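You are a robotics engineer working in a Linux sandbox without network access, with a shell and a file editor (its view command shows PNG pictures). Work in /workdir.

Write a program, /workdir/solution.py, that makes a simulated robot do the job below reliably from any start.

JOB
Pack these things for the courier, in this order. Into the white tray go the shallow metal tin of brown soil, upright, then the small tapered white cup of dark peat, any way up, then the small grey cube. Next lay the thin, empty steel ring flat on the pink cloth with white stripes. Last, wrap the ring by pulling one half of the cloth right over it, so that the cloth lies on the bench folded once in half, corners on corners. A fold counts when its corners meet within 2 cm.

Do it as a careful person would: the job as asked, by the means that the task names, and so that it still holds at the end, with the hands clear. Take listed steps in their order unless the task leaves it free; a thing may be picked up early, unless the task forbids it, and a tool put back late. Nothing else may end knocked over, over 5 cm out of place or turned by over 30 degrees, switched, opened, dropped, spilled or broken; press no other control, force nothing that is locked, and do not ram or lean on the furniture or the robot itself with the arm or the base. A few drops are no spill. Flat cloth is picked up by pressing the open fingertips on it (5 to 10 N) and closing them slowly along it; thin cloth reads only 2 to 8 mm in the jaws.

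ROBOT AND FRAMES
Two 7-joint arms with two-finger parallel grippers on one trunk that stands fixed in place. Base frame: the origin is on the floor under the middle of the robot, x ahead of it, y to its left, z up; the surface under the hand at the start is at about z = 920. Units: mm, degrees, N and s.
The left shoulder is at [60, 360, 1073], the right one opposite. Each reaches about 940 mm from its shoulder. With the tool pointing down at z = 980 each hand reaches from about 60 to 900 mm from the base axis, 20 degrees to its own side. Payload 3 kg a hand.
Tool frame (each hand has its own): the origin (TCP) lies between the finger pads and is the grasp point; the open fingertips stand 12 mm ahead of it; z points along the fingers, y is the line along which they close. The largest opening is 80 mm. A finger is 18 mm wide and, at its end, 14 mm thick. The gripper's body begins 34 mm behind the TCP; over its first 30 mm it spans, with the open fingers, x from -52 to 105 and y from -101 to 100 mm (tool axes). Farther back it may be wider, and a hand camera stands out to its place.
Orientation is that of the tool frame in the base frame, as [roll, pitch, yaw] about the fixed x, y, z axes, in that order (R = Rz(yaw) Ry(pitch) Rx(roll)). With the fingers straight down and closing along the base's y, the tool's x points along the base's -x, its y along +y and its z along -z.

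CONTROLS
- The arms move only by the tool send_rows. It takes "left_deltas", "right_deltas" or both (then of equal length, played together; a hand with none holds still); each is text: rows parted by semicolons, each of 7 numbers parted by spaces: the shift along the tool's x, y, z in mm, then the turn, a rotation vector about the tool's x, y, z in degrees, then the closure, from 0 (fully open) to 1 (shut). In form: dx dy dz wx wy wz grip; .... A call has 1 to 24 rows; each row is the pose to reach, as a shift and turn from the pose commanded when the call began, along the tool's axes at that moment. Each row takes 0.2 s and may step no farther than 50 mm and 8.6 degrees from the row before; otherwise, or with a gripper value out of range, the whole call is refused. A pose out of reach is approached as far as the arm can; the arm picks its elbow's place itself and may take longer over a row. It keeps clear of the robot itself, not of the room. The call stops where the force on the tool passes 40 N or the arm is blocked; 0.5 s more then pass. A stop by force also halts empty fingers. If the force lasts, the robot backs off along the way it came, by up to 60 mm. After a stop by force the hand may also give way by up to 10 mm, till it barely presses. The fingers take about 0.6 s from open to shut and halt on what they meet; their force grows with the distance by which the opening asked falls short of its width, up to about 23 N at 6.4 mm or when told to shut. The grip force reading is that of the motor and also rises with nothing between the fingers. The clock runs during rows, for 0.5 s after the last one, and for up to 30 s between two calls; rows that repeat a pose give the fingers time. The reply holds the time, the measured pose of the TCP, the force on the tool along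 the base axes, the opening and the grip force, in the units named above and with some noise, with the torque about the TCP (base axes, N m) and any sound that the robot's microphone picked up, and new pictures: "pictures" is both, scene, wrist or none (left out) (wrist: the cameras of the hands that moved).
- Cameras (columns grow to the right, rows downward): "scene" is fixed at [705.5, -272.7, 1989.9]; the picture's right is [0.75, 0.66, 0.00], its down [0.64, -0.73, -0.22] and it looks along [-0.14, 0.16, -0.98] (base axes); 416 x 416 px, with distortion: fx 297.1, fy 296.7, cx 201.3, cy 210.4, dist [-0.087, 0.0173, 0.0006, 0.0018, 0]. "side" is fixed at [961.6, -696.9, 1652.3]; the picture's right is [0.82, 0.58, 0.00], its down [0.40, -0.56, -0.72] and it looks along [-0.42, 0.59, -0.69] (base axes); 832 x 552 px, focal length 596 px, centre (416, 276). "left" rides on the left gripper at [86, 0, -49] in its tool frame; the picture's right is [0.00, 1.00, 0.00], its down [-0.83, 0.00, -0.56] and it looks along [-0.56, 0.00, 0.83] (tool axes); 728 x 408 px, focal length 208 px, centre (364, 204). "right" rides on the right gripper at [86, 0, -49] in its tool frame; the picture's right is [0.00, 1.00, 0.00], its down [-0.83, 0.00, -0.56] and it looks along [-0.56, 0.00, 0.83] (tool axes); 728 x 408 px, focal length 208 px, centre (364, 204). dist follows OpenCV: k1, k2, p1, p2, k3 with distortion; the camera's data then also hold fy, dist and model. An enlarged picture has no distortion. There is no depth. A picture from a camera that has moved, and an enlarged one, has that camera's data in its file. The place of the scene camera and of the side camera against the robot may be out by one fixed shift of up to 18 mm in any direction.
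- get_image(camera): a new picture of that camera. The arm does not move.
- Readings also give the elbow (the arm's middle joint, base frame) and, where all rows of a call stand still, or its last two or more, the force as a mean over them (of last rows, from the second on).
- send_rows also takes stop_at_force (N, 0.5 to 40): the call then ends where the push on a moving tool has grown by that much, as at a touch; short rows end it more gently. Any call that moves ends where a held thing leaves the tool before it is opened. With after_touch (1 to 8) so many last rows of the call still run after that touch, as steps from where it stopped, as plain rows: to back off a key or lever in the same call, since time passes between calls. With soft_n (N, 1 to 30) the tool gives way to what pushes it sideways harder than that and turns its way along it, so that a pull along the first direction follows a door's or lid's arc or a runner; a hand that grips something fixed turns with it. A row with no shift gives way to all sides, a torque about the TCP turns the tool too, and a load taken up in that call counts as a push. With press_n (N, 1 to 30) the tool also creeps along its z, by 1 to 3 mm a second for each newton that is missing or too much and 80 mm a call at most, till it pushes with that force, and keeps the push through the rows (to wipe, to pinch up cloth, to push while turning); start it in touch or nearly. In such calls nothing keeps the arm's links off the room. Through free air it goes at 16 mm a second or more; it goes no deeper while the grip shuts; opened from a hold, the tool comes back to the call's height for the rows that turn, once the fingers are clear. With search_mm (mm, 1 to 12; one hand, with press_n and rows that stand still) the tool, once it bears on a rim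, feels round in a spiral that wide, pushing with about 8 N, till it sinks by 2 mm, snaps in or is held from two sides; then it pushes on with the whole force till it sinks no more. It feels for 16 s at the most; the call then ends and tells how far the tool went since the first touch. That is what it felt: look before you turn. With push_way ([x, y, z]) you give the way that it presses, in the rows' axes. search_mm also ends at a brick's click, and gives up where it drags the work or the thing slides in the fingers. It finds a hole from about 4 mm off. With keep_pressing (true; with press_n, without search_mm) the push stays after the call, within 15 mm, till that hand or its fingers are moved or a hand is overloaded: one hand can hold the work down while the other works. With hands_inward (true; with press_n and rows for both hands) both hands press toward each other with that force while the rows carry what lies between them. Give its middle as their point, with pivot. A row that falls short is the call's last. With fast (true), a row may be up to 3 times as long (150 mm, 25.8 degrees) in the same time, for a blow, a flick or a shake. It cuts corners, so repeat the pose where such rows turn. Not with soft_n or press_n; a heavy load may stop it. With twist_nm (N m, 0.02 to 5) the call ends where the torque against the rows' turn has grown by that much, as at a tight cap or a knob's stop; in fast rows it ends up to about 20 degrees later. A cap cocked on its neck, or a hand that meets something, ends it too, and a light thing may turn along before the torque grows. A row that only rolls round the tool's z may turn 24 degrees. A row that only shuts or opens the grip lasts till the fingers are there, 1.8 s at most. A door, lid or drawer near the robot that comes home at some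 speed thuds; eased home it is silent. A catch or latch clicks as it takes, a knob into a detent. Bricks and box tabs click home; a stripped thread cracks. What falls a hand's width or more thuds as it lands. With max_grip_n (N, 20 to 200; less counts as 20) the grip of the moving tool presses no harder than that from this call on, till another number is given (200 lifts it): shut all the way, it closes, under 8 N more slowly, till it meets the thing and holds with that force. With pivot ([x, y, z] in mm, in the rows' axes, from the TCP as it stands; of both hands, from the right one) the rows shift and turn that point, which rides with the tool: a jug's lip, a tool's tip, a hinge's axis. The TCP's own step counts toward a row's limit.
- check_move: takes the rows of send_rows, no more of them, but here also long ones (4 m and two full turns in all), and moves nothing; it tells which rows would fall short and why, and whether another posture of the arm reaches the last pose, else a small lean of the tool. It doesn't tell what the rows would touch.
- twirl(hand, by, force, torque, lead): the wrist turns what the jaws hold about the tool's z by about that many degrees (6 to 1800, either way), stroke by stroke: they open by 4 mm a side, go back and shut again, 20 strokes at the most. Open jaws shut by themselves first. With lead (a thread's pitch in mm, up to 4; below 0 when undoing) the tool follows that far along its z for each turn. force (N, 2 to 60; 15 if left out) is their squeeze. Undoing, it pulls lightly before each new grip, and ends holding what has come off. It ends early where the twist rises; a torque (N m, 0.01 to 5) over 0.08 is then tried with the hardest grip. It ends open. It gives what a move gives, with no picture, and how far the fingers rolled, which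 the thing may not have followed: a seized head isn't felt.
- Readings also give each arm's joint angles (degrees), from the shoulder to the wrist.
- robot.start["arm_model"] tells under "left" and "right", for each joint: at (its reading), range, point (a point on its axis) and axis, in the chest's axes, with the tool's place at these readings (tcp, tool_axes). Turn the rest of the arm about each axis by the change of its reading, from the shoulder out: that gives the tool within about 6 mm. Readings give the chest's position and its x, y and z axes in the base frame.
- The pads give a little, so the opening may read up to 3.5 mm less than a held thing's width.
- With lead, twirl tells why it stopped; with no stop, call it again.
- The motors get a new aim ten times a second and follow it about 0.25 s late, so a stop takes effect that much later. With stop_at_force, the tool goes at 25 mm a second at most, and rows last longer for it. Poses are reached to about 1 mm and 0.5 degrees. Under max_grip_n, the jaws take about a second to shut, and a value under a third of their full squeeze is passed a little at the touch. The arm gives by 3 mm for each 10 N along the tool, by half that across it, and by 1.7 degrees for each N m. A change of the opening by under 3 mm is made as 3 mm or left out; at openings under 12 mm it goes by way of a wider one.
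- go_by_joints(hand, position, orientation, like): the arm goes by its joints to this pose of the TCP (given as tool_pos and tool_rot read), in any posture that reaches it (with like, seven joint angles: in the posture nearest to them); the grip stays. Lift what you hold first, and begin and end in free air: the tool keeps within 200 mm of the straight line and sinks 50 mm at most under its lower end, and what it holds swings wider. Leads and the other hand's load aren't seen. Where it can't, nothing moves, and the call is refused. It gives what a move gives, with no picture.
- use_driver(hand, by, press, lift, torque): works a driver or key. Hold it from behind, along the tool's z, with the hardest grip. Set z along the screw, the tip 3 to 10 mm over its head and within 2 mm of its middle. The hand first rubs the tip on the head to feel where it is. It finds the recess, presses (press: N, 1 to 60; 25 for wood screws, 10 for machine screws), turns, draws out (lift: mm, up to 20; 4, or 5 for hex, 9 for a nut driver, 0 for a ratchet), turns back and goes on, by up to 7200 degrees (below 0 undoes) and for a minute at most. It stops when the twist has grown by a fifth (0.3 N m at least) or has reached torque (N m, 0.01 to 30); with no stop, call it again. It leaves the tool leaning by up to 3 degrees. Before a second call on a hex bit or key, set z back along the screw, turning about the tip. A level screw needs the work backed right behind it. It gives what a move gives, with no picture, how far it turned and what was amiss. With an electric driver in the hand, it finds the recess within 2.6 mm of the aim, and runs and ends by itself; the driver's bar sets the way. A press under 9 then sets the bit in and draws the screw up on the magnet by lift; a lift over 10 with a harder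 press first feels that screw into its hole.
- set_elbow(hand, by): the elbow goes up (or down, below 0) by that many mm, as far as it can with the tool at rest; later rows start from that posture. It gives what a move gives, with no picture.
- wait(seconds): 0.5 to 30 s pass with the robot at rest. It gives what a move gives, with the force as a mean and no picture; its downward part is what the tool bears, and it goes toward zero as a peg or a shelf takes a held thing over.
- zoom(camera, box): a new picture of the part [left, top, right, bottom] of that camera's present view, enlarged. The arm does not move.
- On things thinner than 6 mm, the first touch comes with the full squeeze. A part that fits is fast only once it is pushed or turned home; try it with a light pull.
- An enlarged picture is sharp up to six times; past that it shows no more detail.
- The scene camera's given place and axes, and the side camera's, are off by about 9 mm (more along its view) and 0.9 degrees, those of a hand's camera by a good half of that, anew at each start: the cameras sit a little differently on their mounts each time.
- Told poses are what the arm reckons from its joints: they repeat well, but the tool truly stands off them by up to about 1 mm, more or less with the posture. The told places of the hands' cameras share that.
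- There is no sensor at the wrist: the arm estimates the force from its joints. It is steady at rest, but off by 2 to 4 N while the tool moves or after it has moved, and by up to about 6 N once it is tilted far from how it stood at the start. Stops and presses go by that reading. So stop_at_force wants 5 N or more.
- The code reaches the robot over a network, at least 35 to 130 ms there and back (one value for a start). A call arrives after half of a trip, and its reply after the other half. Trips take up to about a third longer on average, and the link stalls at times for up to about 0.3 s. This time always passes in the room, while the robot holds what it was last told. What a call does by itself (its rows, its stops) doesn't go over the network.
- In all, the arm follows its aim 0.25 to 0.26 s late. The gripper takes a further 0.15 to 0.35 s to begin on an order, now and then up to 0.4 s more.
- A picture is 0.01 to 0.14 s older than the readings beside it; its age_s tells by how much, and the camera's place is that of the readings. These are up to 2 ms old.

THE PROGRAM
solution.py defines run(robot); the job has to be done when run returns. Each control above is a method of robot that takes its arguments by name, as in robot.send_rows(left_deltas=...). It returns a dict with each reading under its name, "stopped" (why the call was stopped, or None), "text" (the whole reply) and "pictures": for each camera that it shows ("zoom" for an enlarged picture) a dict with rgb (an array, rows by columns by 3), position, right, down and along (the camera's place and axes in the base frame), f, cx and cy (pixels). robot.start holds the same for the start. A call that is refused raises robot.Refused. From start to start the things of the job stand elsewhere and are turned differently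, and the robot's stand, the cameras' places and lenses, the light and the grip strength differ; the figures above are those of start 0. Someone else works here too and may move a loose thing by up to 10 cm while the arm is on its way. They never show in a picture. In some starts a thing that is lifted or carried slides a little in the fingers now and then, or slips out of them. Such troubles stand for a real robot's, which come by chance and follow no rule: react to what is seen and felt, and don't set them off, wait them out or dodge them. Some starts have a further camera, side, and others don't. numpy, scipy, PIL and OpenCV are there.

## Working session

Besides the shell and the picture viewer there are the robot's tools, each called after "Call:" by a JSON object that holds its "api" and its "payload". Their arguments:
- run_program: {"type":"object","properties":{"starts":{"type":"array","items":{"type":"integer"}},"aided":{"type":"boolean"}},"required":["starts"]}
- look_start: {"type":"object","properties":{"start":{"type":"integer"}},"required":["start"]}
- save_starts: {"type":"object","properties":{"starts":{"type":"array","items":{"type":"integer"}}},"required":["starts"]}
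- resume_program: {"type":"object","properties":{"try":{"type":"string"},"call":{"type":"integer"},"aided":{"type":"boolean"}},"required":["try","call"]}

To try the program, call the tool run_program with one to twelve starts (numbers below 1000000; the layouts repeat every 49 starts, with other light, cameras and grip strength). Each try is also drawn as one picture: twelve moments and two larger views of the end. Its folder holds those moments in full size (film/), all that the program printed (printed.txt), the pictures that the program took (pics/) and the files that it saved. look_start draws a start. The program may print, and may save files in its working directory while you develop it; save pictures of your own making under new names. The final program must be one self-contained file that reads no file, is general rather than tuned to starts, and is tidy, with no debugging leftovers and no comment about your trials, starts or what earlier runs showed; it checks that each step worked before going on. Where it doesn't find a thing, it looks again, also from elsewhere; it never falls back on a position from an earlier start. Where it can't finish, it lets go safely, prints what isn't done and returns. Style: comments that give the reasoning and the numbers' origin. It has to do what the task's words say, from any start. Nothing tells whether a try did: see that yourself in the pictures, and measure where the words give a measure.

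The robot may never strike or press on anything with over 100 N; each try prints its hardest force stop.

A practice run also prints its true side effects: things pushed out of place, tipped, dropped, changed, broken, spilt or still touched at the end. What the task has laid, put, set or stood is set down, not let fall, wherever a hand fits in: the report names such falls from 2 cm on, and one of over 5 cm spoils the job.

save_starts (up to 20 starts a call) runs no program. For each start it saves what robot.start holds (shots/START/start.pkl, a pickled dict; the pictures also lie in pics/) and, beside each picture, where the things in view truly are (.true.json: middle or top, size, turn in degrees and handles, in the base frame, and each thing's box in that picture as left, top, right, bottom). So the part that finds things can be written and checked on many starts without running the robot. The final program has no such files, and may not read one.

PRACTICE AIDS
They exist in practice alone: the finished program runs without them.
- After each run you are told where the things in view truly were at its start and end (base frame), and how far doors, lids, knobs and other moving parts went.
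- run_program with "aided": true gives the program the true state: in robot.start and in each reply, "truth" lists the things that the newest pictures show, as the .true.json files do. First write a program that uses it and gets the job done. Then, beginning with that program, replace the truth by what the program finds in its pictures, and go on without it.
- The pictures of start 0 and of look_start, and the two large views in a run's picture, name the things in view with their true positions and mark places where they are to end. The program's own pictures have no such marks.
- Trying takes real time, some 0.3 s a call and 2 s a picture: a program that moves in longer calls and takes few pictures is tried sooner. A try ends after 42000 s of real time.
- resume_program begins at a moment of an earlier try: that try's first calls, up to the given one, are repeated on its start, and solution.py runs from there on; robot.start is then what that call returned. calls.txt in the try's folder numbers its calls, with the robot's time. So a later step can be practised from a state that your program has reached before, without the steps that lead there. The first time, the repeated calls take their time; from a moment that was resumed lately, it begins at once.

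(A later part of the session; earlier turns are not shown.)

```bash
cd /workdir/dev; cat a_base.py b_see.py
```

```text
"""Pack the tin, the cup and the cube into the tray, then wrap the ring in the cloth.

How it goes about it:
  1. Both hands look at the cloth from several sides. The pictures have to agree, which
     gives the true mounting of each camera; after that, places are good to about 1 mm.
  2. A thing is found by the outline of its top, in pictures redrawn as plans at that height.
  3. Grips, places and ways are chosen by the room that they leave round a model of the hand.
  4. Each step is looked at or felt before and after, and is done again if it went wrong.

Units are mm, degrees and N, in the base frame. A pose is [x, y, z, yaw, tilt, opening]: yaw 0
has the hand's camera on the robot's side, and a tilt above 0 raises the camera's side.
"""
import itertools
from contextlib import suppress
from dataclasses import dataclass, replace

import cv2
import numpy as np
from scipy.optimize import least_squares
from scipy.spatial import ConvexHull, cKDTree
from scipy.spatial.transform import Rotation

BENCH = 920.0  # height of the bench, from the job sheet
CLOTH_TOP, TRAY_FLOOR = BENCH + 2, BENCH + 4  # as felt by touch
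HANDS = ("left", "right")
SIDE = {"left": 1, "right": -1}
SHOULDER = {hand: np.array([60.0, 360 * SIDE[hand], 1073]) for hand in HANDS}
# A square that holds all that the hands can reach in front of the robot.
AREA_MIDDLE, AREA_HALF = np.array([600.0, 0.0]), 620


class Trouble(Exception):
    """A step went wrong; the caller looks again and tries anew."""


# ---------------------------------------------------------------- geometry

def heading(angle):
    """The level unit vector, or vectors, at this angle from the base's x."""
    angle = np.radians(angle)
    return np.stack([np.cos(angle), np.sin(angle)], -1)


def bearing(vector):
    return np.degrees(np.arctan2(vector[..., 1], vector[..., 0]))


def wrap(angle, period=360):
    return (angle + period / 2) % period - period / 2


def norm(vectors):
    return np.sqrt((vectors * vectors).sum(-1))


def unit(vector):
    return vector / norm(vector)


def spin(angle):
    """Columns: the level axes of a frame that is turned by this angle."""
    return np.stack([heading(angle), heading(angle + 90)], -1)


def grid(*values):
    """All combinations of these values, one to a row."""
    return np.array(list(itertools.product(*values)), float)


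def axes(poses):
    """The tool's axes, as columns, at one pose or many."""
    yaw, tilt = np.radians(poses[..., 3]), np.radians(poses[..., 4])
    cy, sy, ct, st = np.cos(yaw), np.sin(yaw), np.cos(tilt), np.sin(tilt)
    return np.stack([np.stack([-cy * ct, -sy * ct, st], -1),
                     np.stack([-sy, cy, 0 * cy], -1),
                     np.stack([-cy * st, -sy * st, -ct], -1)], -1)


def carried(points, poses):
    """Where points of the tool frame are at one pose or many."""
    return points @ np.swapaxes(axes(poses), -1, -2) + poses[..., None, :3]


def at_height(pose, z):
    return np.r_[pose[:2], z, pose[3:]]


def opened(pose, opening):
    return np.r_[pose[:5], opening]


def block(x, y, z, pitch=12):
    """Points on the faces of a box with these ranges."""
    ranges = np.sort([x, y, z], 1)
    points = grid(*(np.linspace(a, b, int(np.ceil((b - a) / pitch)) + 1) for a, b in ranges))
    return points[((points == ranges[:, 0]) | (points == ranges[:, 1])).any(1)]


def drum(radius, heights):
    """Points on a cylinder round the z axis."""
    rim = radius * heading(np.arange(0, 360, 22.5))
    return np.vstack([np.c_[rim, np.full(len(rim), z)] for z in heights])


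# The hand's parts in its tool frame. The job sheet gives only the box round them all, too
# coarse beside the rail; these sizes are read from pictures of one hand taken by the other.
BODY = [block((-22, 22), (-102, 102), (-34, -112), 22),  # housing
        block((-53, -30), (-18, 18), (-44, -83), 20),  # box on its back
        drum(21, (-17, 17))[:, [0, 2, 1]] + (94, 0, -67),  # camera, with 3 mm for its mounting
        block((-30, 30), (20, 90), (-115, -155), 40),  # button head
        drum(45, (-110, -140, -170, -210))]  # wrist


def fingers(opening):
    """The two fingers: 15 mm thick at the pad, flaring to 27 mm at the root."""
    section = np.array([(0, 12), (15, 12), (0, 3), (15, 3), (0, -6), (16, -6), (21, -14),
                        (27, -22), (15, -22), (27, -34), (15, -34)], float)
    return [np.array([(x, side * (opening / 2 + y), z) for x in (-9.5, 0, 9.5) for y, z in section])
            for side in (-1, 1)]


def hand_points(opening):
    return np.vstack(fingers(opening) + BODY)


# ---------------------------------------------------------------- the things

@dataclass(frozen=True)
class Kind:
    """A thing's shape: an upright prism on a rectangle with round corners (or a circle)."""
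    name: str
    half: tuple  # half of its length and width
    corner: float  # radius of the corners
    height: float
    rim: float  # how far inside the outline the middle of its bright rim runs
    period: float  # the turn after which it looks the same; 0 if round
    grip: float = 0  # height of the grip above its foot


# Sizes as measured on the things. The grips keep the fingertips (12 mm below the grip) off
# the bench and lie above the middle, so that the thing hangs steadily.
TIN = Kind("tin", (30, 30), 30, 28, 0.5, 0, 19)
CUP = Kind("cup", (23, 23), 23, 40, 1.8, 0, 31)
CUBE = Kind("cube", (25, 25), 0, 50, 0, 90, 35)
RING = Kind("ring", (32, 32), 32, 20, 1.0, 0, 16)
TRAY = Kind("tray", (95, 85), 14, 30, 0.5, 180)
TRAY_WALL = 8  # the tray's wall leans, and takes this much of its floor


@dataclass
class Thing:
    kind: Kind
    xy: np.ndarray
    yaw: float = 0.0
    foot: float = BENCH
    score: float = 0.0  # how well it matched the pictures, 0 to 1

    def beside(self, points):
        """Level distance of points from the outline; below 0 inside."""
        kind = self.kind
        q = abs((points[..., :2] - self.xy) @ spin(self.yaw)) - np.subtract(kind.half, kind.corner)
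        return norm(np.maximum(q, 0)) + np.minimum(q.max(-1), 0) - kind.corner

    def gap(self, points):
        """Distance of points from the thing; of the tray, from its wall."""
        side = self.beside(points)
        if self.kind is TRAY:
            side = abs(side + TRAY_WALL / 2) - TRAY_WALL / 2
        return corner_gap(side, points[..., 2] - self.foot - self.kind.height)

    def outline(self, inset=0.0, pitch=1.0):
        """Points along the outline, from the thing's middle, and the angles of their normals."""
        core, radius = np.subtract(self.kind.half, self.kind.corner), self.kind.corner - inset
        corners = core * [(1, 1), (-1, 1), (-1, -1), (1, -1)]
        points, normals = [], []
        for i in range(4):
            bend = 90 * i + np.linspace(0, 90, int(radius * np.pi / 2 / pitch), endpoint=False)
            a, b = corners[[i, (i + 1) % 4]] + radius * heading(90 * i + 90)
            side = np.linspace(a, b, int(norm(b - a) / pitch), endpoint=False)
            points += [corners[i] + radius * heading(bend), side]
            normals += [bend, np.full(len(side), 90 * i + 90)]
        return np.vstack(points) @ spin(self.yaw).T, np.concatenate(normals) + self.yaw

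    def points(self):
        """Points on its side, from foot to top."""
        rim = self.xy + self.outline(pitch=10)[0]
        return np.vstack([np.c_[rim, np.full(len(rim), self.foot + z)]
                          for z in np.linspace(0, self.kind.height, 3)])


def corner_gap(side, above):
    """Distance from a prism, given the distances beside it and above its top."""
    return np.where((side > 0) & (above > 0), np.hypot(side, above), np.maximum(side, above))


@dataclass
class Rail:
    """The blue socket rail: a long prism with sloping sides, cut off square at its near end."""
    xy: np.ndarray  # middle of the near end
    yaw: float  # the way it runs from there
    # Its section, by triangulation: half widths at the foot and the top, its height, and the
    # height of the upright lip at its foot.
    FOOT, TOP, HEIGHT, LIP = 131.0, 23.0, 130.0, 10.0

    def gap(self, points):
        q = (points[..., :2] - self.xy) @ spin(self.yaw)
        side, z = abs(q[..., 1]) - self.FOOT, points[..., 2] - BENCH
        run, rise = self.FOOT - self.TOP, self.HEIGHT - self.LIP
        slope = (side * rise + (z - self.LIP) * run) / np.hypot(rise, run)
        return corner_gap(-q[..., 0], np.maximum(np.maximum(slope, side), z - self.HEIGHT))

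class Clutter:
    """Things that are none of the job's: a patch of the bench, all taken as of one height."""

    def __init__(self, sheet, patch, height):
        self.sheet, self.height = sheet, height
        self.distance = sheet.cell * cv2.distanceTransform((~patch).astype(np.uint8), cv2.DIST_L2, 5)

    def gap(self, points):
        cells = ((points[..., :2] - self.sheet.origin[:2]) / self.sheet.cell).round().astype(int)
        cells = cells.clip(0, self.sheet.count - 1)
        side = np.minimum(self.distance[cells[..., 1], cells[..., 0]], 1000)
        return corner_gap(side, points[..., 2] - BENCH - self.height)


class Column:
    """An arm's own base and shoulder, which stand within 100 mm of its first axis."""

    def __init__(self, hand):
        self.xy = SHOULDER[hand][:2]

    def gap(self, points):
        return norm(points[..., :2] - self.xy) - 100




# ---------------------------------------------------------------- pictures

class Camera:
    """What is learnt about one camera: its colour cast, and how it truly sits on its mount."""

    def __init__(self, rgb, shift, turn):
        # Most of the room is black, grey or white, so near-neutral pixels show the cast.
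        pixels = rgb.reshape(-1, 3)[::7].astype(float)
        high, low = pixels.max(1), pixels.min(1)
        neutral = pixels[(high > 20) & (high < 250) & (high - low < 0.25 * high)]
        self.cast = np.median(neutral / neutral.mean(1, keepdims=True), 0)
        self.mount = np.zeros(6)  # shift and turn against the told pose, in the camera's axes
        self.doubt = np.repeat([shift, turn], 3)  # how large these are likely to be


class View:
    """One picture, with the pixels marked that the robot's own parts don't hide."""

    def __init__(self, camera, picture, parts):
        self.camera = camera
        rgb = picture["rgb"]
        # A clipped pixel has lost its cast already.
        balanced = np.where(rgb.min(2, keepdims=True) > 250, 255, rgb / camera.cast)
        self.rgb = balanced.clip(0, 255).astype(np.uint8)
        # The told centre counts from the picture's corner, OpenCV from the first pixel's middle.
        self.lens = np.array([[picture["f"], 0, picture["cx"] - 0.5],
                              [0, picture["f"], picture["cy"] - 0.5], [0, 0, 1]])
        self.told = (np.array(picture["position"], float),
                     np.array([picture["right"], picture["down"], picture["along"]], float).T)
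        self.parts = parts
        self.mask()

    def frame(self, mount=None):
        """The camera's true place and axes."""
        mount = self.camera.mount if mount is None else mount
        place, told = self.told
        return place + told @ mount[:3], told @ Rotation.from_rotvec(mount[3:], degrees=True).as_matrix()

    def mask(self):
        place, frame = self.frame()
        hidden = np.zeros(self.rgb.shape[:2], np.uint8)
        for part in self.parts:
            q = (part - place) @ frame @ self.lens.T
            q = q[q[:, 2] > 10]
            if len(q) > 2 and norm(part.mean(0) - place) > 40:  # not the camera's own case
                cv2.fillConvexPoly(hidden, cv2.convexHull((q[:, :2] / q[:, 2:]).astype(np.int32)), 1)
        hidden[[0, -1]] = hidden[:, [0, -1]] = 1
        self.open = 1 - cv2.dilate(hidden, np.ones((7, 7), np.uint8))

    def sharpness(self, points):
        """Pixels to the millimetre, roughly, on a level face at these points."""
        way = self.frame()[0] - points
        return self.lens[0, 0] * np.sqrt(np.maximum(way[..., 2], 0) / norm(way) ** 3)

    def weight(self, points):
        """How much the view counts there; beyond 1.5 pixels to the mm there is no more to gain."""
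        return np.minimum(self.sharpness(points), 1.5) ** 2

    def plan(self, sheet):
        """The picture redrawn on the sheet, and which of the sheet's cells it shows."""
        place, frame = self.frame()
        warp = self.lens @ frame.T @ np.c_[sheet.cell * np.eye(3)[:, :2], sheet.origin - place]
        size, back = (sheet.count, sheet.count), cv2.WARP_INVERSE_MAP
        rgb = self.rgb
        crowding = self.sharpness(np.r_[sheet.middle, sheet.z]) * sheet.cell
        if crowding > 1.5:  # several pixels to a cell: thin rims would break up
            rgb = cv2.GaussianBlur(rgb, (0, 0), 0.4 * crowding)
        image = cv2.warpPerspective(rgb, warp, size, flags=back | cv2.INTER_CUBIC,
                                    borderMode=cv2.BORDER_REPLICATE)
        shown = cv2.warpPerspective(self.open, warp, size, flags=back | cv2.INTER_NEAREST) > 0
        cells = np.arange(sheet.count)
        return image, shown & (warp[2, 0] * cells + warp[2, 1] * cells[:, None] + warp[2, 2] > 0)


class Sheet:
    """A level square of cells at height z; columns run along x, rows along y."""

    def __init__(self, middle, half, z, cell):
        self.middle, self.z, self.cell = np.array(middle[:2], float), z, cell
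        self.count = 2 * int(half / cell) + 1
        self.origin = np.r_[self.middle - self.count // 2 * cell, z]

    def place(self, cells):
        """Places of cells that are given as (column, row)."""
        return self.origin[:2] + np.asarray(cells) * self.cell

    def points(self):
        """All the cells' places, with their height."""
        places = self.place(np.indices((self.count, self.count)).T)
        return np.dstack([places, np.full(places.shape[:2], self.z)])

    def places(self, mask):
        return self.place(np.argwhere(mask)[:, ::-1])

    def disc(self, width):
        cells = 2 * int(width / self.cell / 2) + 1
        return cv2.getStructuringElement(cv2.MORPH_ELLIPSE, (cells, cells))

    def grown(self, mask, by):
        return cv2.dilate(mask.astype(np.uint8), self.disc(2 * by)) > 0

    def shrunk(self, mask, by):
        return ~self.grown(~mask, by)


def largest(mask):
    count, labels, stats, _ = cv2.connectedComponentsWithStats(mask.astype(np.uint8))
    return labels == 1 + stats[1:, cv2.CC_STAT_AREA].argmax() if count > 1 else mask


class Colours:
    """Colour classes of a balanced picture. They go by ratios, as the exposure varies widely.

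    red and blue are the excesses over green, as shares of the red channel. Measured: the cloth
    has 0.2 to 0.4 and about 0.1, the soil 0.14 to 0.24 and about -0.1, the peat under 0.12.
    """

    def __init__(self, image):
        r, g, b = image.astype(np.float32).transpose(2, 0, 1)
        red, blue = (r - g) / (r + 5), (b - g) / (r + 5)
        self.grey = (r + g + b) / 3
< truncated lines 359-399 >
...   outer = cv2.erode(green, sheet.disc(11))[edges] < 0.6 * np.median(green[pink])
    place, frame = view.frame()
    points = np.c_[sheet.places(edges), np.full(len(normals), sheet.z)]
    return (points - place) @ frame, normals / norm(normals)[:, None], outer


def calibrate(views, middle):
    """Set the cameras' mounts so that the cloth's edges fall together in all views.

    Returns the share of the edges that then have a partner within 3 mm in each other view.
    """
    cameras = list({id(view.camera): view.camera for view in views}.values())
    seen = [(view, *edges) for view in views if (edges := cloth_edges(view, middle))]
    if len(seen) < 4:
        return 0.0
    # One more unknown for each view: how far bright parts bloom into dark ones.
    doubt = np.concatenate([camera.doubt for camera in cameras] + [np.ones(len(seen))])
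    x = np.zeros(len(doubt))

    def landing(view, rays, mount):
        place, frame = view.frame(mount)
        way = rays @ frame.T
        return place[:2] + way[:, :2] * (CLOTH_TOP - place[2]) / way[:, 2:]

    for gate in (70, 50, 35, 25, 16, 10, 6, 4, 3, 3):
        sets = []
        for k, (view, rays, normals, outer) in enumerate(seen):
            if gate > 20:  # the stripes repeat every 60 mm: leave them out till the fit is near
                rays, normals = rays[outer], normals[outer]
            first, bloom = 6 * cameras.index(view.camera), 6 * len(cameras) + k
            mount = x[first:first + 6]
            points = landing(view, rays, mount)
            rates = np.zeros((len(points), 2, len(x)))
            for i, step in enumerate(np.eye(6) * 0.01):
                rates[..., first + i] = (landing(view, rays, mount + step) - points) / 0.01
            rates[..., bloom] = normals
            points += x[bloom] * normals
            sets.append((points, normals, rates, cKDTree(np.c_[points, 2 * gate * normals])))
        matrix, pull, shares = np.diag(doubt ** -2.0), -x / doubt ** 2, []
        for (pa, na, ra, ta), (pb, nb, rb, tb) in itertools.permutations(sets, 2):
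            far, b = tb.query(ta.data[::6], distance_upper_bound=gate)
            a, b = 6 * np.flatnonzero(np.isfinite(far)), b[np.isfinite(far)]
            normals = (na[a] + nb[b]) / 2
            misses = ((pa[a] - pb[b]) * normals).sum(1)
            rates = np.einsum("ij,ijk->ik", normals, ra[a] - rb[b])
            weights = 1 / (gate ** 2 + 9 * misses ** 2)
            matrix += rates.T @ (rates * weights[:, None])
            pull -= rates.T @ (misses * weights)
            shares.append(6 * len(a) / max(1, min(len(pa), len(pb))))
        x += np.linalg.solve(matrix, pull)
    for i, camera in enumerate(cameras):
        camera.mount = x[6 * i:6 * i + 6]
    for view in views:
        view.mask()
    return float(np.mean(shares))


# ---------------------------------------------------------------- finding things

def edge_field(grey, cell):
    """Edge directions as (cos, sin) of the doubled angle, of length near 1 on any clear edge.

    Doubling makes both flanks of a thin rim count alike, on a dark bench as in a glare.
    """
    gx, gy = slopes(blur(np.log(grey + 25), 0.7))
    size = np.hypot(gx, gy) + 1e-6
    width = max(0.7, 1.3 / cell)
    field = blur(np.dstack([(gx * gx - gy * gy) / size, 2 * gx * gy / size]), width)
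    peak = cv2.dilate(blur(size, width), np.ones((2 * int(2 * width) + 1,) * 2, np.uint8))
    return field / (peak + 0.012 * cell)[..., None]  # 1.2 % a millimetre is grain, not an edge


def match(kind, views, middle, reach, cell, yaws, foot):
    """How well the kind's top fits at each place within reach: sheet, scores and best yaws."""
    margin = int(np.hypot(*kind.half) / cell) + 3
    sheet = Sheet(middle, reach + margin * cell, foot + kind.height, cell)
    weights = [view.weight(np.r_[sheet.middle, sheet.z]) for view in views]
    if reach > 200:  # no view is the best all over the bench
        weights = np.ones(len(views))
    sums = np.zeros((sheet.count, sheet.count, 4), np.float32)
    for view, weight in zip(views, weights):
        image, shown = view.plan(sheet)
        if shown.any():
            colours = Colours(image)
            shown &= ~sheet.shrunk(colours.blue, 3 + cell)  # the rail hides what is behind it
            layers = [edge_field(colours.grey, cell), colours.inside(kind), shown]
            sums += np.float32(weight) * shown[..., None] * np.dstack(layers)
    means = sums / (sums[..., 3:] + np.float32(0.05 * max(weights) + 1e-9))
    size = 2 * margin + 1
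    cells = (np.indices((size, size)).T - margin) * cell
    scores = []
    for yaw in yaws:
        model = Thing(kind, np.zeros(2), yaw)
        points, normals = model.outline(kind.rim, cell / 2)
        line = np.zeros((2, size, size), np.float32)
        column, row = np.round(points / cell + margin).astype(int).T
        for layer, values in zip(line, heading(2 * normals).T):
            np.add.at(layer, (row, column), values / len(points))
        core = (model.beside(cells) < -8).astype(np.float32)
        edge, colour = (sum(cv2.matchTemplate(means[..., i].copy(), kernel, cv2.TM_CCORR) for i, kernel in pairs)
                        for pairs in (enumerate(line), [(2, core / core.sum())]))
        # Half of the inside in the right colour is enough: the tray may have things in it.
        scores.append(edge * np.minimum(colour / (0.5 if kind is TRAY else 0.7), 1))
    origin = sheet.place([margin, margin])
    return origin, np.max(scores, 0), np.asarray(yaws)[np.argmax(scores, 0)]


def spot(kind, views, middle, reach, foot=BENCH):
    """The best match for a kind within reach of a place: a coarse search, then a fine one."""
    cell = 3.0 if kind is TRAY else 2.0
    step = np.degrees(1.6 * cell / np.hypot(*kind.half))  # moves the corners by 1.6 cells
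    origin, scores, yaws = match(kind, views, middle, reach, cell, np.arange(0, kind.period or 1, step), foot)
    peaks = np.argwhere((scores == cv2.dilate(scores, np.ones((11, 11), np.uint8))) & (scores > 0.5 * scores.max()))
    best = Thing(kind, np.array(middle[:2], float))
    for row, column in sorted(peaks, key=lambda peak: -scores[tuple(peak)])[:4]:
        near = yaws[row, column] + step * np.linspace(-1, 1, 9) if kind.period else [0.0]
        corner, fine, fine_yaws = match(kind, views, origin + cell * np.array([column, row]), 5, 0.7, near, foot)
        if fine.max() > best.score:
            top = np.argwhere(fine > 0.95 * fine.max()).mean(0)
            best = Thing(kind, corner + 0.7 * top[::-1], fine_yaws.flat[fine.argmax()], foot, float(fine.max()))
    return best


def agreed(views, sheet, test):
    """For each cell: in how many views it passes the test, and how many show it."""
    passed, seen = np.zeros((2, sheet.count, sheet.count), int)
    for view in views:
        image, shown = view.plan(sheet)
        passed += test(Colours(image)) & shown
        seen += shown
    return passed, seen


def cloth_patch(views, sheet):
    """The cells that the cloth covers, by the vote of the views, and the cells that they show."""
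    votes = np.zeros((sheet.count, sheet.count))
    seen = np.zeros(votes.shape, bool)
    for view in views:
        image, shown = view.plan(sheet)
        colours = Colours(image)
        pink = sheet.grown(sheet.shrunk(colours.pink & shown, 4), 4)
        if pink.any():
            # The stripes, one of them along an edge, are about 12 mm wide; white that is over
            # 20 mm wide is a glare or the tray.
            white = (colours.grey > 0.65 * np.median(colours.grey[pink])) & ~pink
            white &= ~sheet.grown(sheet.shrunk(white, 10), 12) & sheet.grown(pink, 15)
            votes += view.weight(sheet.points()) * shown * np.where(pink | white, 1, -1)
            seen |= shown
    patch = sheet.shrunk(sheet.grown(votes > 0, 3), 3)
    return largest(sheet.grown(sheet.shrunk(patch, 2), 2)), seen


def farthest(places, way):
    """The place that lies farthest along this way."""
    reach = places @ way / norm(way)
    return places[reach > reach.max() - 2].mean(0)


def pinkness(views, sheet):
    """For each cell: 1 where the views show pink, -1 where they show something else, 0 if unseen."""
    votes = total = 0
    for view in views:
        image, shown = view.plan(sheet)
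        weight = view.weight(sheet.points()) * shown
        votes, total = votes + weight * np.where(Colours(image).pink, 1, -1), total + weight
    return (votes / (total + 0.02)).astype(np.float32)


def pink_body(views, sheet):
    """The cells that the views show pink, without specks, and with the stripes between them."""
    pink = sheet.grown(sheet.shrunk(pinkness(views, sheet) > 0, 3), 3)
    return largest(sheet.shrunk(sheet.grown(pink, 12), 12))


def pink_corners(views, middle, half=340, cell=1.5):
    """The four corners of the cloth's pink, anticlockwise; None if no cloth is seen."""
    sheet = Sheet(middle, half, CLOTH_TOP, cell)
    places = sheet.places(pink_body(views, sheet))
    if len(places) * cell ** 2 < 130 * 130:  # more than a pink card
        return None
    yaw = cv2.minAreaRect(places.astype(np.float32))[2]
    return np.array([farthest(places, heading(yaw + 45 + 90 * i)) for i in range(4)])


def cloth_corner(views, near, outward):
    """The cloth's corner that points this way, within 40 mm of a place; None if it isn't seen."""
    sheet = Sheet(near, 80, CLOTH_TOP, 1.0)
    patch, seen = cloth_patch(views, sheet)
    if patch.any():
        corner = farthest(sheet.places(patch), outward)
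        if norm(corner - near) < 40 and not (norm(sheet.places(~seen) - corner) < 6).any():
            return corner
    return None


class Cloth:
    """The cloth as it lay open: its corners, and its pink pattern, which no glare can add to."""
    SEARCH = 30  # half of the stripes' spacing

    def __init__(self, views, near):
        self.pink = pink_corners(views, near)
        if self.pink is None:
            raise Trouble("the cloth is not to be seen")
        self.sheet = sheet = Sheet(self.pink.mean(0), 330, CLOTH_TOP, 1.0)
        self.pattern = pinkness(views, sheet)
        # A white stripe may run along an edge. Its median width is taken, as a glare spoils parts of it.
        hem = sheet.places(cloth_patch(views, sheet)[0] & ~pink_body(views, sheet))
        self.corners = self.pink.copy()
        for ends in ([0, 1], [1, 2], [2, 3], [3, 0]):
            a, b = self.pink[ends]
            outward, along = ((hem - a) @ spin(bearing(b - a) - 90)).T
            counts = np.histogram(along[abs(outward) < 25], 10, (0, norm(b - a)))[0]
            self.corners[ends] += np.median(counts) / (norm(b - a) / 10) * heading(bearing(b - a) - 90)
        self.middle = self.corners.mean(0)
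        self.side = norm(self.corners - np.roll(self.corners, 1, 0)).mean()

    def bulge(self, views, place, outward):
        """The edges are wavy: how far the one that should pass through this place lies beyond it."""
        sheet = Sheet(place, 60, CLOTH_TOP, 1.0)
        beyond, along = ((sheet.places(pink_body(views, sheet)) - place) @ spin(bearing(outward))).T
        beyond = beyond[abs(along) < 9]  # the width of a finger
        hem = ((self.corners - self.pink) @ outward).max()
        return np.clip(beyond[beyond > beyond.max() - 2].mean() + hem, -12, 12) if len(beyond) else 0.0

    def shift(self, views, place, half=60):
        """How far the cloth round this place has moved since; None if that can't be told."""
        now = pinkness(views, Sheet(place, half, CLOTH_TOP, 1.0))
        size = len(now) + 2 * self.SEARCH
        then = cv2.getRectSubPix(self.pattern, (size, size), tuple(map(float, place - self.sheet.origin[:2])))
        scores = cv2.matchTemplate(then, now, cv2.TM_CCORR) / (abs(now).sum() + 1)
        best = self.SEARCH - np.argwhere(scores > scores.max() - 0.01)[:, ::-1]
        log("  cloth shift", place, scores.max(), best.mean(0), np.ptp(best, axis=0))
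        # A score of 0.7 is 85 % of the cells alike. With an edge out of sight the peak is a long ridge.
        clear = scores.max() > 0.7 and np.ptp(best, axis=0).max() < 15 and abs(best).max() < self.SEARCH
        return best.mean(0) if clear else None


def find_clutter(views, known):
    """Bags, bungs and the like (up to 30 mm high), and wooden things (the stamp: 80 mm)."""
    def patch(height, test):
        sheet = Sheet(AREA_MIDDLE, AREA_HALF, BENCH + height, 4.0)
        passed, seen = agreed(views, sheet, test)
        apart = np.all([near(sheet.points() - [0, 0, height]) > 25 for near in known], 0)
        # A glare lies elsewhere in each view, so only real things pass in nearly all of them.
        return sheet, sheet.grown(sheet.shrunk((passed >= 0.8 * seen) & (seen > 2) & apart, 4), 10)

    return [Clutter(*patch(10, lambda colours: colours.warm | (colours.grey > 160) & ~colours.pink), 30),
            Clutter(*patch(50, lambda colours: colours.warm), 80)]


def find_rail(views):
    """Fit the rail so that the rays along the border of its blue just graze it."""
    sheet = Sheet(AREA_MIDDLE + [200, 0], AREA_HALF + 300, BENCH + 20, 6.0)
    passed, seen = agreed(views, sheet, lambda colours: colours.blue | (colours.grey > 170))
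    blue = agreed(views, sheet, lambda colours: colours.blue)[0]
    # The sockets on it are white. The fit starts from the blue patch that all views agree on.
    patch = largest(sheet.shrunk((passed == seen) & (blue >= 2), 6))
    if patch.sum() * sheet.cell ** 2 < 200 * 200:
        return None
    places = sheet.places(patch)
    starts, ways = [], []
    for view in views:
        mask = largest(cv2.morphologyEx(Colours(view.rgb).blue.astype(np.uint8), cv2.MORPH_OPEN, np.ones((3, 3))))
        if mask.sum() > 2000:
            pixels = cv2.findContours(mask.astype(np.uint8), cv2.RETR_EXTERNAL, cv2.CHAIN_APPROX_NONE)[0][0][::3, 0]
            pixels = pixels[view.open[pixels[:, 1], pixels[:, 0]] > 0]
            place, frame = view.frame()
            ways.append(np.c_[pixels, np.ones(len(pixels))] @ np.linalg.inv(view.lens).T @ frame.T)
            starts.append(np.tile(place, (len(pixels), 1)))
    starts, ways = np.vstack(starts)[:, None], np.vstack(ways)[:, None]
    heights = BENCH + np.linspace(0, Rail.HEIGHT, 14)[:, None]
    rays = starts + ways * (heights - starts[..., 2:]) / ways[..., 2:]
    rays = rays[(ways[:, 0, 2] < 0) & (norm(rays[:, 0, :2]) < 1300)]

    def misses(x):
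        return Rail(x[:2], x[2]).gap(rays).min(1).clip(-60, 60)

    def guess(yaw):
        along, across = ((places @ spin(yaw)).T)
        near_side = np.percentile(across, 1 if across.mean() > 0 else 99)
        return np.r_[spin(yaw) @ [np.percentile(along, 0.5), near_side + np.sign(across.mean()) * Rail.FOOT], yaw]

    x = min(map(guess, range(-90, 90, 4)), key=lambda x: np.minimum(abs(misses(x)), 25).sum())
    for scale in (10, 2):
        x = least_squares(misses, x, loss="cauchy", f_scale=scale, x_scale=[1, 1, 0.2]).x
    return Rail(x[:2], x[2])
```

```bash
cd /workdir/dev; sed -n 118,168p b_see.py; cat c_arm.py d_plan.py
```

```text
    """

    def __init__(self, image):
        r, g, b = image.astype(np.float32).transpose(2, 0, 1)
        red, blue = (r - g) / (r + 5), (b - g) / (r + 5)
        self.grey = (r + g + b) / 3
        self.pink = (red > 0.1) & (blue > 0.03) & (blue < 1.3 * red) & (r > 80)
        self.brown = (red > 0.115) & (red < 0.33) & (blue < -0.03) & (r > 35)
        self.blue = (b > 1.2 * r) & (b > 1.1 * g) & (b > 50)
        self.neutral = (abs(red) < 0.1) & (abs(blue + 0.01) < 0.1)
        self.warm = (r > 1.5 * b) & (red > 0.18) & (r > 90)  # wood and red rubber

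    def inside(self, kind):
        """Where the picture has the colour of what lies within this kind's top outline."""
        if kind is TIN:
            return self.brown
        if kind is CUP:
            return (self.grey < 135) & ~self.blue & ~self.warm
        if kind is RING:  # empty: it shows the bench or the cloth
            return ~self.brown & ~self.blue
        return self.neutral & (self.grey > (70 if kind is CUBE else 120))


def blur(image, sigma):
    return cv2.GaussianBlur(image, (0, 0), sigma)


def slopes(image):
    return cv2.Sobel(image, -1, 1, 0, scale=1 / 8), cv2.Sobel(image, -1, 0, 1, scale=1 / 8)


# ---------------------------------------------------------------- calibration

def cloth_edges(view, middle):
    """Edges on and round the cloth: their rays, their normals, and which are its outline."""
    sheet = Sheet(middle, 260, CLOTH_TOP, 1.0)
    image, shown = view.plan(sheet)
    pink = sheet.shrunk(Colours(image).pink & shown, 4)
    green = blur(image[..., 1].astype(np.float32), 1.6)  # tells pink from both white and black
    gx, gy = slopes(green)
    # Edges of at least 2.5 to 5 grey levels a millimetre; the weave has less.
    edges = cv2.Canny((64 * gx).astype(np.int16), (64 * gy).astype(np.int16), 160, 320, L2gradient=True)
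    edges = (edges > 0) & sheet.grown(pink, 15) & sheet.shrunk(shown, 4)
    if edges.sum() < 300 or not pink.any():
        return None
    normals = np.c_[gx[edges], gy[edges]]
    outer = cv2.erode(green, sheet.disc(11))[edges] < 0.6 * np.median(green[pink])
    place, frame = view.frame()
    points = np.c_[sheet.places(edges), np.full(len(normals), sheet.z)]
    return (points - place) @ frame, normals / norm(normals)[:, None], outer

# ---------------------------------------------------------------- the arms

def wrist(hand, poses):
    """Where the forearm ends. From the arm's model: 207 mm behind the TCP, 88 mm off its axis."""
    along = axes(poses)[..., 2]
    flange = poses[..., :3] - 207 * along
    back = SHOULDER[hand] - flange
    back -= (back * along).sum(-1, keepdims=True) * along
    return flange + 88 * back / norm(back)[..., None]


def twist(hand, poses):
    """About what the last joint reads; it runs from -209 to 119."""
    return SIDE[hand] * (poses[..., 3] - bearing(poses[..., :2] - SHOULDER[hand][:2]))


def unwound(hand, poses, near=-45):
    """The poses with their yaw counted so that the last joint reads as near as can be to this."""
    poses = np.array(poses, float)
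    poses[..., 3] -= SIDE[hand] * 360 * np.round((twist(hand, poses) - near) / 360)
    return poses


def strain(hand, poses):
    """A cost that is 0 for easy poses, about 10 at the arm's limits and steep beyond them."""
    span = norm(wrist(hand, poses) - SHOULDER[hand])  # 719 when stretched, 170 when folded up
    excess = np.stack([(span - 680) / 32, (260 - span) / 80, (abs(twist(hand, poses) + 45) - 125) / 27])
    return 10 * (np.maximum(excess, 0) ** 3).sum(0) + 100 * (excess > 1.1).any(0)


def steps(path, pace):
    """Poses along the path's straight legs, no farther apart than pace (mm, degrees, mm of opening)."""
    poses = []
    for a, b in zip(path, path[1:]):
        count = max(norm(b[:3] - a[:3]) / pace[0], norm(b[3:5] - a[3:5]) / pace[1], abs(b[5] - a[5]) / pace[2])
        if count > 0.05:
            poses.extend(np.linspace(a, b, int(np.ceil(count)) + 1)[1:])
    return np.array(poses or path[-1:])


# Steps for a row of 0.2 s. The robot allows 50 mm and 8.6 degrees.
BRISK, STEADY, GENTLE = (45, 8, 80), (28, 6, 80), (10, 3, 80)


def paced(path, pace):
    """Poses along a path, one to a row. The arm lags by a row, so it rests a row at each bend."""
    return np.vstack([[*steps([a, b], pace), b] for a, b in zip(path, path[1:]) if abs(a - b).max() > 2] or path[-1:])


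class Rig:
    """The robot, moved by poses in the base frame."""

    def __init__(self, robot):
        self.robot = robot
        self.pose = {hand: np.r_[np.zeros(5), 80.0] for hand in HANDS}
        self.frame = {}
        self.load = {hand: None for hand in HANDS}  # points of what a hand holds, in its frame
        self.note(robot.start)
        pictures = robot.start["pictures"]
        # The job sheet tells how far off the cameras' given places and axes may be.
        self.cameras = {hand: Camera(pictures[hand]["rgb"], 4, 0.5) for hand in HANDS}
        self.cameras["scene"] = Camera(pictures["scene"]["rgb"], 20, 1)
        self.scene = pictures["scene"]

    def note(self, reply):
        self.reading = reply
        for hand in HANDS:
            frame = Rotation.from_euler("xyz", reply[hand + "_tool_rot"], degrees=True).as_matrix()
            yaw, tilt = bearing(frame[:2, 1]) - 90, bearing(np.array([-frame[2, 2], frame[2, 0]]))
            pose = np.r_[reply[hand + "_tool_pos"], yaw, tilt, self.pose[hand][5]]
            self.pose[hand] = unwound(hand, pose, reply[hand + "_joint angles"][6])
            self.frame[hand] = frame

    def width(self, hand):
        return self.reading[hand + "_grip_width"]

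    def rows(self, hand, poses):
        """The poses as rows for the robot, which count from the tool as it stands."""
        frame = self.frame[hand]
        turns = Rotation.from_matrix(frame.T @ axes(poses)).as_rotvec(degrees=True)
        for before, turn in zip(turns, turns[1:]):
            if norm(turn - before) > 270:  # past half a turn, go on the same way round
                turn -= 360 * unit(turn)
        table = np.c_[(poses[:, :3] - self.pose[hand][:3]) @ frame, turns, 1 - poses[:, 5].clip(0, 80) / 80]
        return "; ".join(" ".join(f"{value:.3f}" for value in row) for row in table)

    def can_follow(self, *stages):
        """Ask the robot whether it can make these moves, each a path for one hand or both, in turn."""
        poses = {hand: [pose] for hand, pose in self.pose.items()}
        for paths in stages:
            for hand, path in paths.items():
                poses[hand].extend(paced([poses[hand][-1], *path], BRISK))
            count = max(map(len, poses.values()))
            for rows in poses.values():
                rows.extend(rows[-1:] * (count - len(rows)))
        # The check takes 24 rows, of any length: the bends, and the rest spread evenly.
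        moving = np.diff(list(poses.values()), axis=1).any(2)
        bends = 1 + np.flatnonzero((moving[:, :-1] & ~moving[:, 1:]).any(0))[:20]
        some = np.union1d(bends, np.linspace(count - 1, 1, 24 - len(bends)).round()).astype(int)
        reply = self.robot.check_move(**{hand + "_deltas": self.rows(hand, np.array(rows)[some])
                                         for hand, rows in poses.items()})
        return "fall short" not in reply["text"]

    def play(self, poses, **options):
        """Send each hand its poses, one to a row. Returns why they were cut short, or None."""
        count = max(map(len, poses.values()))
        calls = int(np.ceil(count / 24))
        for numbers in np.array_split(np.arange(count), calls):
            part = {hand: rows[np.minimum(numbers, len(rows) - 1)] for hand, rows in poses.items()}
            reply = self.robot.send_rows(**{hand + "_deltas": self.rows(hand, rows) for hand, rows in part.items()},
                                         **options)
            for hand, rows in part.items():
                self.pose[hand][5] = rows[-1, 5]
            self.note(reply)
            if reply["stopped"] or "out of reach" in reply["text"]:
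                return reply["stopped"] or "out of reach"
        return None

    def tried(self, paths, pace=BRISK):
        """Take each hand along its path. Returns whether they got there."""
        return not self.play({hand: paced([self.pose[hand], *path], pace) for hand, path in paths.items()})

    def move(self, paths, pace=BRISK):
        if not self.tried(paths, pace):
            raise Trouble(f"a move was cut short ({self.reading['stopped'] or 'out of reach'})")

    def lower(self, hand, pose):
        """Go over the pose and slowly down to it, or to a touch. Returns by how much it fell short."""
        start = self.pose[hand]
        # 7 N is just over what the force reading is off by while the arm moves.
        self.play({hand: steps([start, at_height(pose, start[2] - 5), pose], (5, 3, 80))}, stop_at_force=7)
        return self.pose[hand][2] - pose[2]

    def jaws(self, hand, opening, **options):
        """Open or shut the jaws; such a row lasts till they are there. Returns their width."""
        self.play({hand: opened(self.pose[hand], opening)[None]}, **options)
        return self.width(hand)

    def parts(self):
        """The convex parts of both arms, for leaving them out of pictures."""
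        parts = []
        ball = grid(*[(-55, 55)] * 3)  # the links are about 110 mm thick
        for hand, pose in self.pose.items():
            held = [] if self.load[hand] is None else [self.load[hand]]
            parts += [carried(part, pose) for part in fingers(self.width(hand)) + BODY + held]
            # The last joint tells which way the wrist lies. The forearm bows round it on the inner side.
            flange, last = pose[:3] - 207 * axes(pose)[:, 2], self.reading[hand + "_joint angles"][6]
            back, outward = heading(np.array([last, last + 90])) * (1, SIDE[hand]) @ axes(pose).T[:2]
            elbow, joint = np.array(self.reading[hand + "_elbow"]), flange + 88 * back
            bow = joint - 75 * outward
            for link in ([SHOULDER[hand], elbow], [elbow, joint, bow, (elbow + 2 * bow) / 3], [joint, flange]):
                parts.append(np.vstack([point + ball for point in link]))
        return parts

    def view(self, hand, picture=None):
        picture = picture or self.robot.get_image(camera=hand)["pictures"][hand]
        return View(self.cameras[hand], picture, self.parts())

    def scene_view(self, middle, half):
        """The scene camera's view of a square of the bench; enlarged, it has no distortion."""
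        scene = self.scene
        corners = np.c_[middle + grid((-half, half), (-half, half)), np.full(4, BENCH)] - scene["position"]
        q = corners @ np.array([scene["right"], scene["down"], scene["along"]]).T
        pixels = (scene["f"] * q[:, :2] / q[:, 2:] + [scene["cx"], scene["cy"]]).clip(0, scene["rgb"].shape[1::-1])
        box = [int(value) for value in (*pixels.min(0), *pixels.max(0))]
        return View(self.cameras["scene"], self.robot.zoom(camera="scene", box=box)["pictures"]["zoom"], self.parts())


# ---------------------------------------------------------------- planning

HOPELESS = 80  # a cost that means a collision of some millimetres, or a pose out of reach
HOVER = 45  # from this far over a thing the hand's camera sees all of its top
CARRY = 45  # a load's foot goes this far over the bench: 15 mm over the tray's rim
TILTS = (0, 10, 20, 30, 40, -10, -15, -20, -30)  # leaning clears the rail and lengthens the reach


def crowding(points, obstacles, margin=5.0):
    """A cost for each set of points: 30 for a touch, and a third of that for each margin more."""
    return sum(30 * np.exp(-obstacle.gap(points).min(-1) / margin) for obstacle in obstacles)


def hand_crowding(poses, obstacles, margin=5.0, load=None):
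    """The crowding of the hand at each pose, the bench's share included."""
    points = hand_points(poses[:, 5].max())
    body = carried(np.vstack(BODY), poses)
    bench = 30 * np.exp((BENCH - body[..., 2].min(-1)) / margin)
    points = carried(points if load is None else np.vstack([points, load]), poses)
    return bench + crowding(points, obstacles, margin)


def cheapest(poses, costs, rest):
    """The best pose, with its cost. The dear rest of the cost is reckoned only where it can matter."""
    order, best = np.argsort(costs), (np.inf, None)
    for start in range(0, len(order), 100):
        batch = order[start:start + 100]
        if costs[batch[0]] > min(best[0], HOPELESS):
            break
        totals = costs[batch] + rest(poses[batch])
        if totals.min() < min(best[0], HOPELESS):
            best = totals.min(), poses[batch[totals.argmin()]]
    return best


def best_grip(hand, thing, tilt, obstacles):
    """The best pose with this tilt for taking hold of a thing, with its cost."""
    kind = thing.kind
    # Beside the rail a thing may be taken off its middle, and a cube also a little askew: the
    # jaws then turn it square.
    if kind is CUBE:
        side, skew, offset = grid(range(0, 360, 90), range(-20, 21, 5), range(-20, 21, 5)).T
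        yaw, slant = thing.yaw + side + skew, np.radians(abs(skew))
        width = 2 * (kind.half[0] / np.cos(slant) + (abs(offset) + 9) * np.tan(slant))
        costs = 0.25 * (abs(skew) + abs(offset)) + 5 * (abs(offset) > 15) + HOPELESS * (width > 70)
    else:
        yaw, offset = grid(range(0, 360, 10), (-6, 0, 6)).T
        width, costs = np.full(len(yaw), 2 * kind.half[0]), abs(offset)
    lean = np.radians(abs(tilt))
    height = max(kind.grip, 12 * np.cos(lean) + 9.5 * np.sin(lean) + 4)  # the tips stay 4 mm up
    poses = np.c_[thing.xy + offset[:, None] * heading(yaw), np.tile([thing.foot + height, 0, tilt], (len(yaw), 1)),
                  np.minimum(width + 16, 80)]
    poses[:, 3] = yaw
    poses = unwound(hand, poses)
    # With the camera's side down, the camera sees the thing at a poor angle.
    costs = costs + strain(hand, poses) + max(0.06 * tilt, -0.2 * tilt) + 0.004 * abs(twist(hand, poses))

    def rest(batch):
        return hand_crowding(batch, obstacles) + crowding(carried(np.vstack(BODY), batch), [thing], 2.5)

    return cheapest(poses, costs, rest)


def holding(thing, grip, pose):
    """The thing as it stands when the hand that took it at the grip is at this pose."""
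    turn = pose[3] - grip[3]
    return replace(thing, xy=pose[:2] + spin(turn) @ (thing.xy - grip[:2]), yaw=thing.yaw + turn,
                   foot=thing.foot + pose[2] - grip[2])


def load_points(thing, grip):
    return (thing.points() - grip[:3]) @ axes(grip)


def best_set_down(hand, thing, grip, places, obstacles, reserved):
    """The best pose, with its cost, for setting a held thing down on one of the places.

    The tilt stays that of the grip, so the thing stays upright. The reserved things aren't
    there yet: the fingers may use their room, the thing may not.
    """
    number, turn = grid(range(len(places)), range(0, 360, 15)).T
    offset = norm(thing.xy - grip[:2]) * heading(bearing(thing.xy - grip[:2]) + turn)
    poses = np.tile(opened(grip, 2 * thing.kind.half[0] + 10), (len(turn), 1))
    poses[:, :2] = places[number.astype(int), :2] - offset
    poses[:, 2] += places[0, 2] - thing.foot
    poses[:, 3] += turn
    poses = unwound(hand, poses)
    load = load_points(thing, grip)
    tips = np.vstack(fingers(poses[0, 5]))[::2]
    costs = (strain(hand, poses) + 0.006 * abs(poses[:, 3] - grip[3])
             + crowding(carried(load, poses), [*obstacles, *reserved], 4)
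             + crowding(carried(tips, poses), obstacles, 4))
    return cheapest(poses, costs, lambda batch: crowding(carried(np.vstack(BODY), batch), obstacles))


def best_transfer(thing, places, obstacles, reserved, barred):
    """The hand, the grip and the pose for setting down that serve best together."""
    grips = [(*best_grip(hand, thing, tilt, obstacles), hand) for hand in HANDS for tilt in TILTS
             if (hand, tilt) not in barred]
    best = (np.inf, None)
    for cost, grip, hand in sorted(grips, key=lambda option: option[0]):
        cost += 0.02 * max(0, -SIDE[hand] * thing.xy[1])  # each hand rather keeps to its side
        if cost < best[0] - 1:
            more, end = best_set_down(hand, thing, grip, places, obstacles, reserved)
            best = min(best, (cost + more, hand, grip, end), key=lambda option: option[0])
    if best[1] is None:
        raise Trouble(f"no hand has the room and the reach for the {thing.kind.name}")
    return best[1:]


def route(hand, start, goal, obstacles, least=0, load=None, ground=None):
    """A path from pose to pose, as low and short as leaves room: up, across by one bend, and down.

    It rises by least or more. A load rather stays over the ground, a hull known to be bench.
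    """
    way = goal - start
    aside = heading(bearing(way) + 90)
    rises = [rise for rise in (0, 15, 35, 60, 100, 150) if rise >= least]
    options = []
    for rise, along, swerve, turn in grid(rises, (0.2, 0.5, 0.8), range(-150, 151, 50), (0, 0.5, 1)):
        z = min(start[2], goal[2]) + rise
        bend = np.r_[start[:2] + along * way[:2] + swerve * aside, max(z, start[2] + along * way[2]),
                     start[3:5] + turn * way[3:5], goal[5]]
        path = [at_height(start, max(start[2], z)), bend, at_height(goal, max(goal[2], z)), goal]
        legs = np.diff([start, *path], axis=0)
        cost = 0.15 * np.maximum(norm(legs[:, :3]) / STEADY[0], norm(legs[:, 3:5]) / STEADY[1]).sum() + 0.02 * rise
        if load is not None:  # what slips falls far from a height, and farther past the bench's edge
            cost += 0.3 * rise + max(0, (ground.equations @ np.r_[bend[:2], 1]).max())
        options.append((cost, path))
    ends = np.array([start, goal])  # what is tight there can't be helped
    tight, strained = hand_crowding(ends, obstacles, 7, load).max(), strain(hand, ends).max()
    best = (np.inf, None)
    for cost, path in sorted(options, key=lambda option: option[0]):
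        if cost > best[0] - 1:
            break
        poses = steps(path[:3], (20, 12, 80))
        crowd = hand_crowding(poses, obstacles, 7, load)
        cost += max(crowd.max() - tight, 0) + 0.1 * crowd.sum() + 3 * max(strain(hand, poses).max() - strained, 0)
        best = min(best, (cost, path), key=lambda option: option[0])
    return best[1]


# Seats in the tray's frame. They leave each thing about 10 mm all round, and its fingers too.
SEATS = {TIN: (0, -36), CUP: (-45, 28), CUBE: (45, 28)}


def seats(tray, away, packed):
    """The things at their seats, mirrored to suit what is packed and keep the tall cube from a place."""
    def mirrored(signs):
        return {kind: Thing(kind, tray.xy + spin(tray.yaw) @ (seat * signs), tray.yaw, TRAY_FLOOR)
                for kind, seat in SEATS.items()}

    def cost(things):
        return 5 * sum(norm(things[thing.kind].xy - thing.xy) for thing in packed) - norm(things[CUBE].xy - away)

    return min(map(mirrored, grid((-1, 1), (-1, 1))), key=cost)


def tray_places(tray, kind):
    """Places on the tray's floor where the thing fits."""
    room = np.subtract(TRAY.half, TRAY_WALL + kind.half[0] + 5)
    places = tray.xy + grid(*(np.linspace(-half, half, int(half / 4) + 1) for half in room)) @ spin(tray.yaw).T
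    return np.c_[places, np.full(len(places), TRAY_FLOOR)]


class Fold:
    """One way of folding: for each hand, the corner that it takes and the one that this goes onto."""
    # The jaws close across the edge. The outer fingertip has to stand 0 to 7 mm on the cloth: with
    # less the cloth pleats, with more the tab that the pinch turns over won't open again.
    OPENING, EDGE_INSET = 28, 17
    SIDE_INSET = 30  # nearer to the side, the corner curls over
    # The fingertips, 12 mm below the TCP, pinch on the cloth, and let go high enough for the tab to
    # drop out. The cloth that hangs from them then lays the pinched spot 36 mm ahead of the TCP.
    PINCH_Z, RELEASE_Z, LEAD = CLOTH_TOP + 12, CLOTH_TOP + 25, 36
    ARC = 105  # the free half is 135 mm long; a lower arc leaves it slack, so the other half lies still

    def __init__(self, source, target):
        self.source, self.target = dict(zip(HANDS, source)), dict(zip(HANDS, target))
        self.middle = np.mean([source, target], (0, 1))
        self.inset = dict.fromkeys(HANDS, self.EDGE_INSET)  # of the pinch, from the corner
        # Cloth is never quite square, and doesn't shear: a half can only be mirrored in a crease.
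        # The corners miss least if that is halfway between square to the sides and along the edges.
        along = unit(np.sum(target - source, 0))
        edge = unit(source[0] + target[0] - source[1] - target[1])
        self.way = unit(2 * along - (along @ edge) * edge)
        self.left = unit(edge - (edge @ self.way) * self.way)

    def mirrored(self, place):
        return place - 2 * ((place - self.middle) @ self.way) * self.way

    def pose(self, hand, corner, along, z, tilt, opening):
        """A pose by a corner, with the jaws closing along the fold's way and the camera outward."""
        outward = SIDE[hand] * self.left
        xy = corner + along * self.way - self.SIDE_INSET * outward
        return unwound(hand, np.r_[xy, z, bearing(-outward), tilt, opening])

    def ends(self, hand, obstacles):
        """The cost, and the poses of the pinch and the release at the tilts that suit them best."""
        cost, poses = 0, []
        source, inset = self.source[hand], self.inset[hand]
        for corner, along, z, dislike in ((source, inset, self.PINCH_Z, 0.4),
                                          (self.mirrored(source), -inset - self.LEAD, self.RELEASE_Z, 0.2)):
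            options = np.array([self.pose(hand, corner, along, z, tilt, self.OPENING) for tilt in range(-20, 21, 5)])
            costs = strain(hand, options) + hand_crowding(options, obstacles) + dislike * abs(options[:, 4])
            cost += costs.min()
            poses.append(options[costs.argmin()])
        return cost, *poses

    def arc(self, pinch, release, first, last):
        """Poses along the arc from one angle to another, with the jaws shut."""
        angles = np.radians(np.linspace(first, last, int(abs(last - first) / 10) + 1))[:, None]
        poses = pinch + (release - pinch) * (1 - np.cos(angles)) / 2
        poses[:, 2] += self.ARC * np.sin(angles[:, 0])
        poses[:, 5] = 0
        return poses

    def ring_place(self):
        """On the half that stays, 65 mm from the crease: covered well, and clear of the bend."""
        return self.middle + 65 * self.way


def folds(corners):
    """The ways of folding for which the hands stand side by side, each on its own side."""
    for i in range(4):
        a, b, c, d = np.roll(corners, i, 0)
        source, target = np.array([[a, b], [d, c]] if a[1] > b[1] else [[b, a], [c, d]])
        if abs(bearing(source[0] - source[1]) - 90) < 60:
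            yield Fold(source, target)
```

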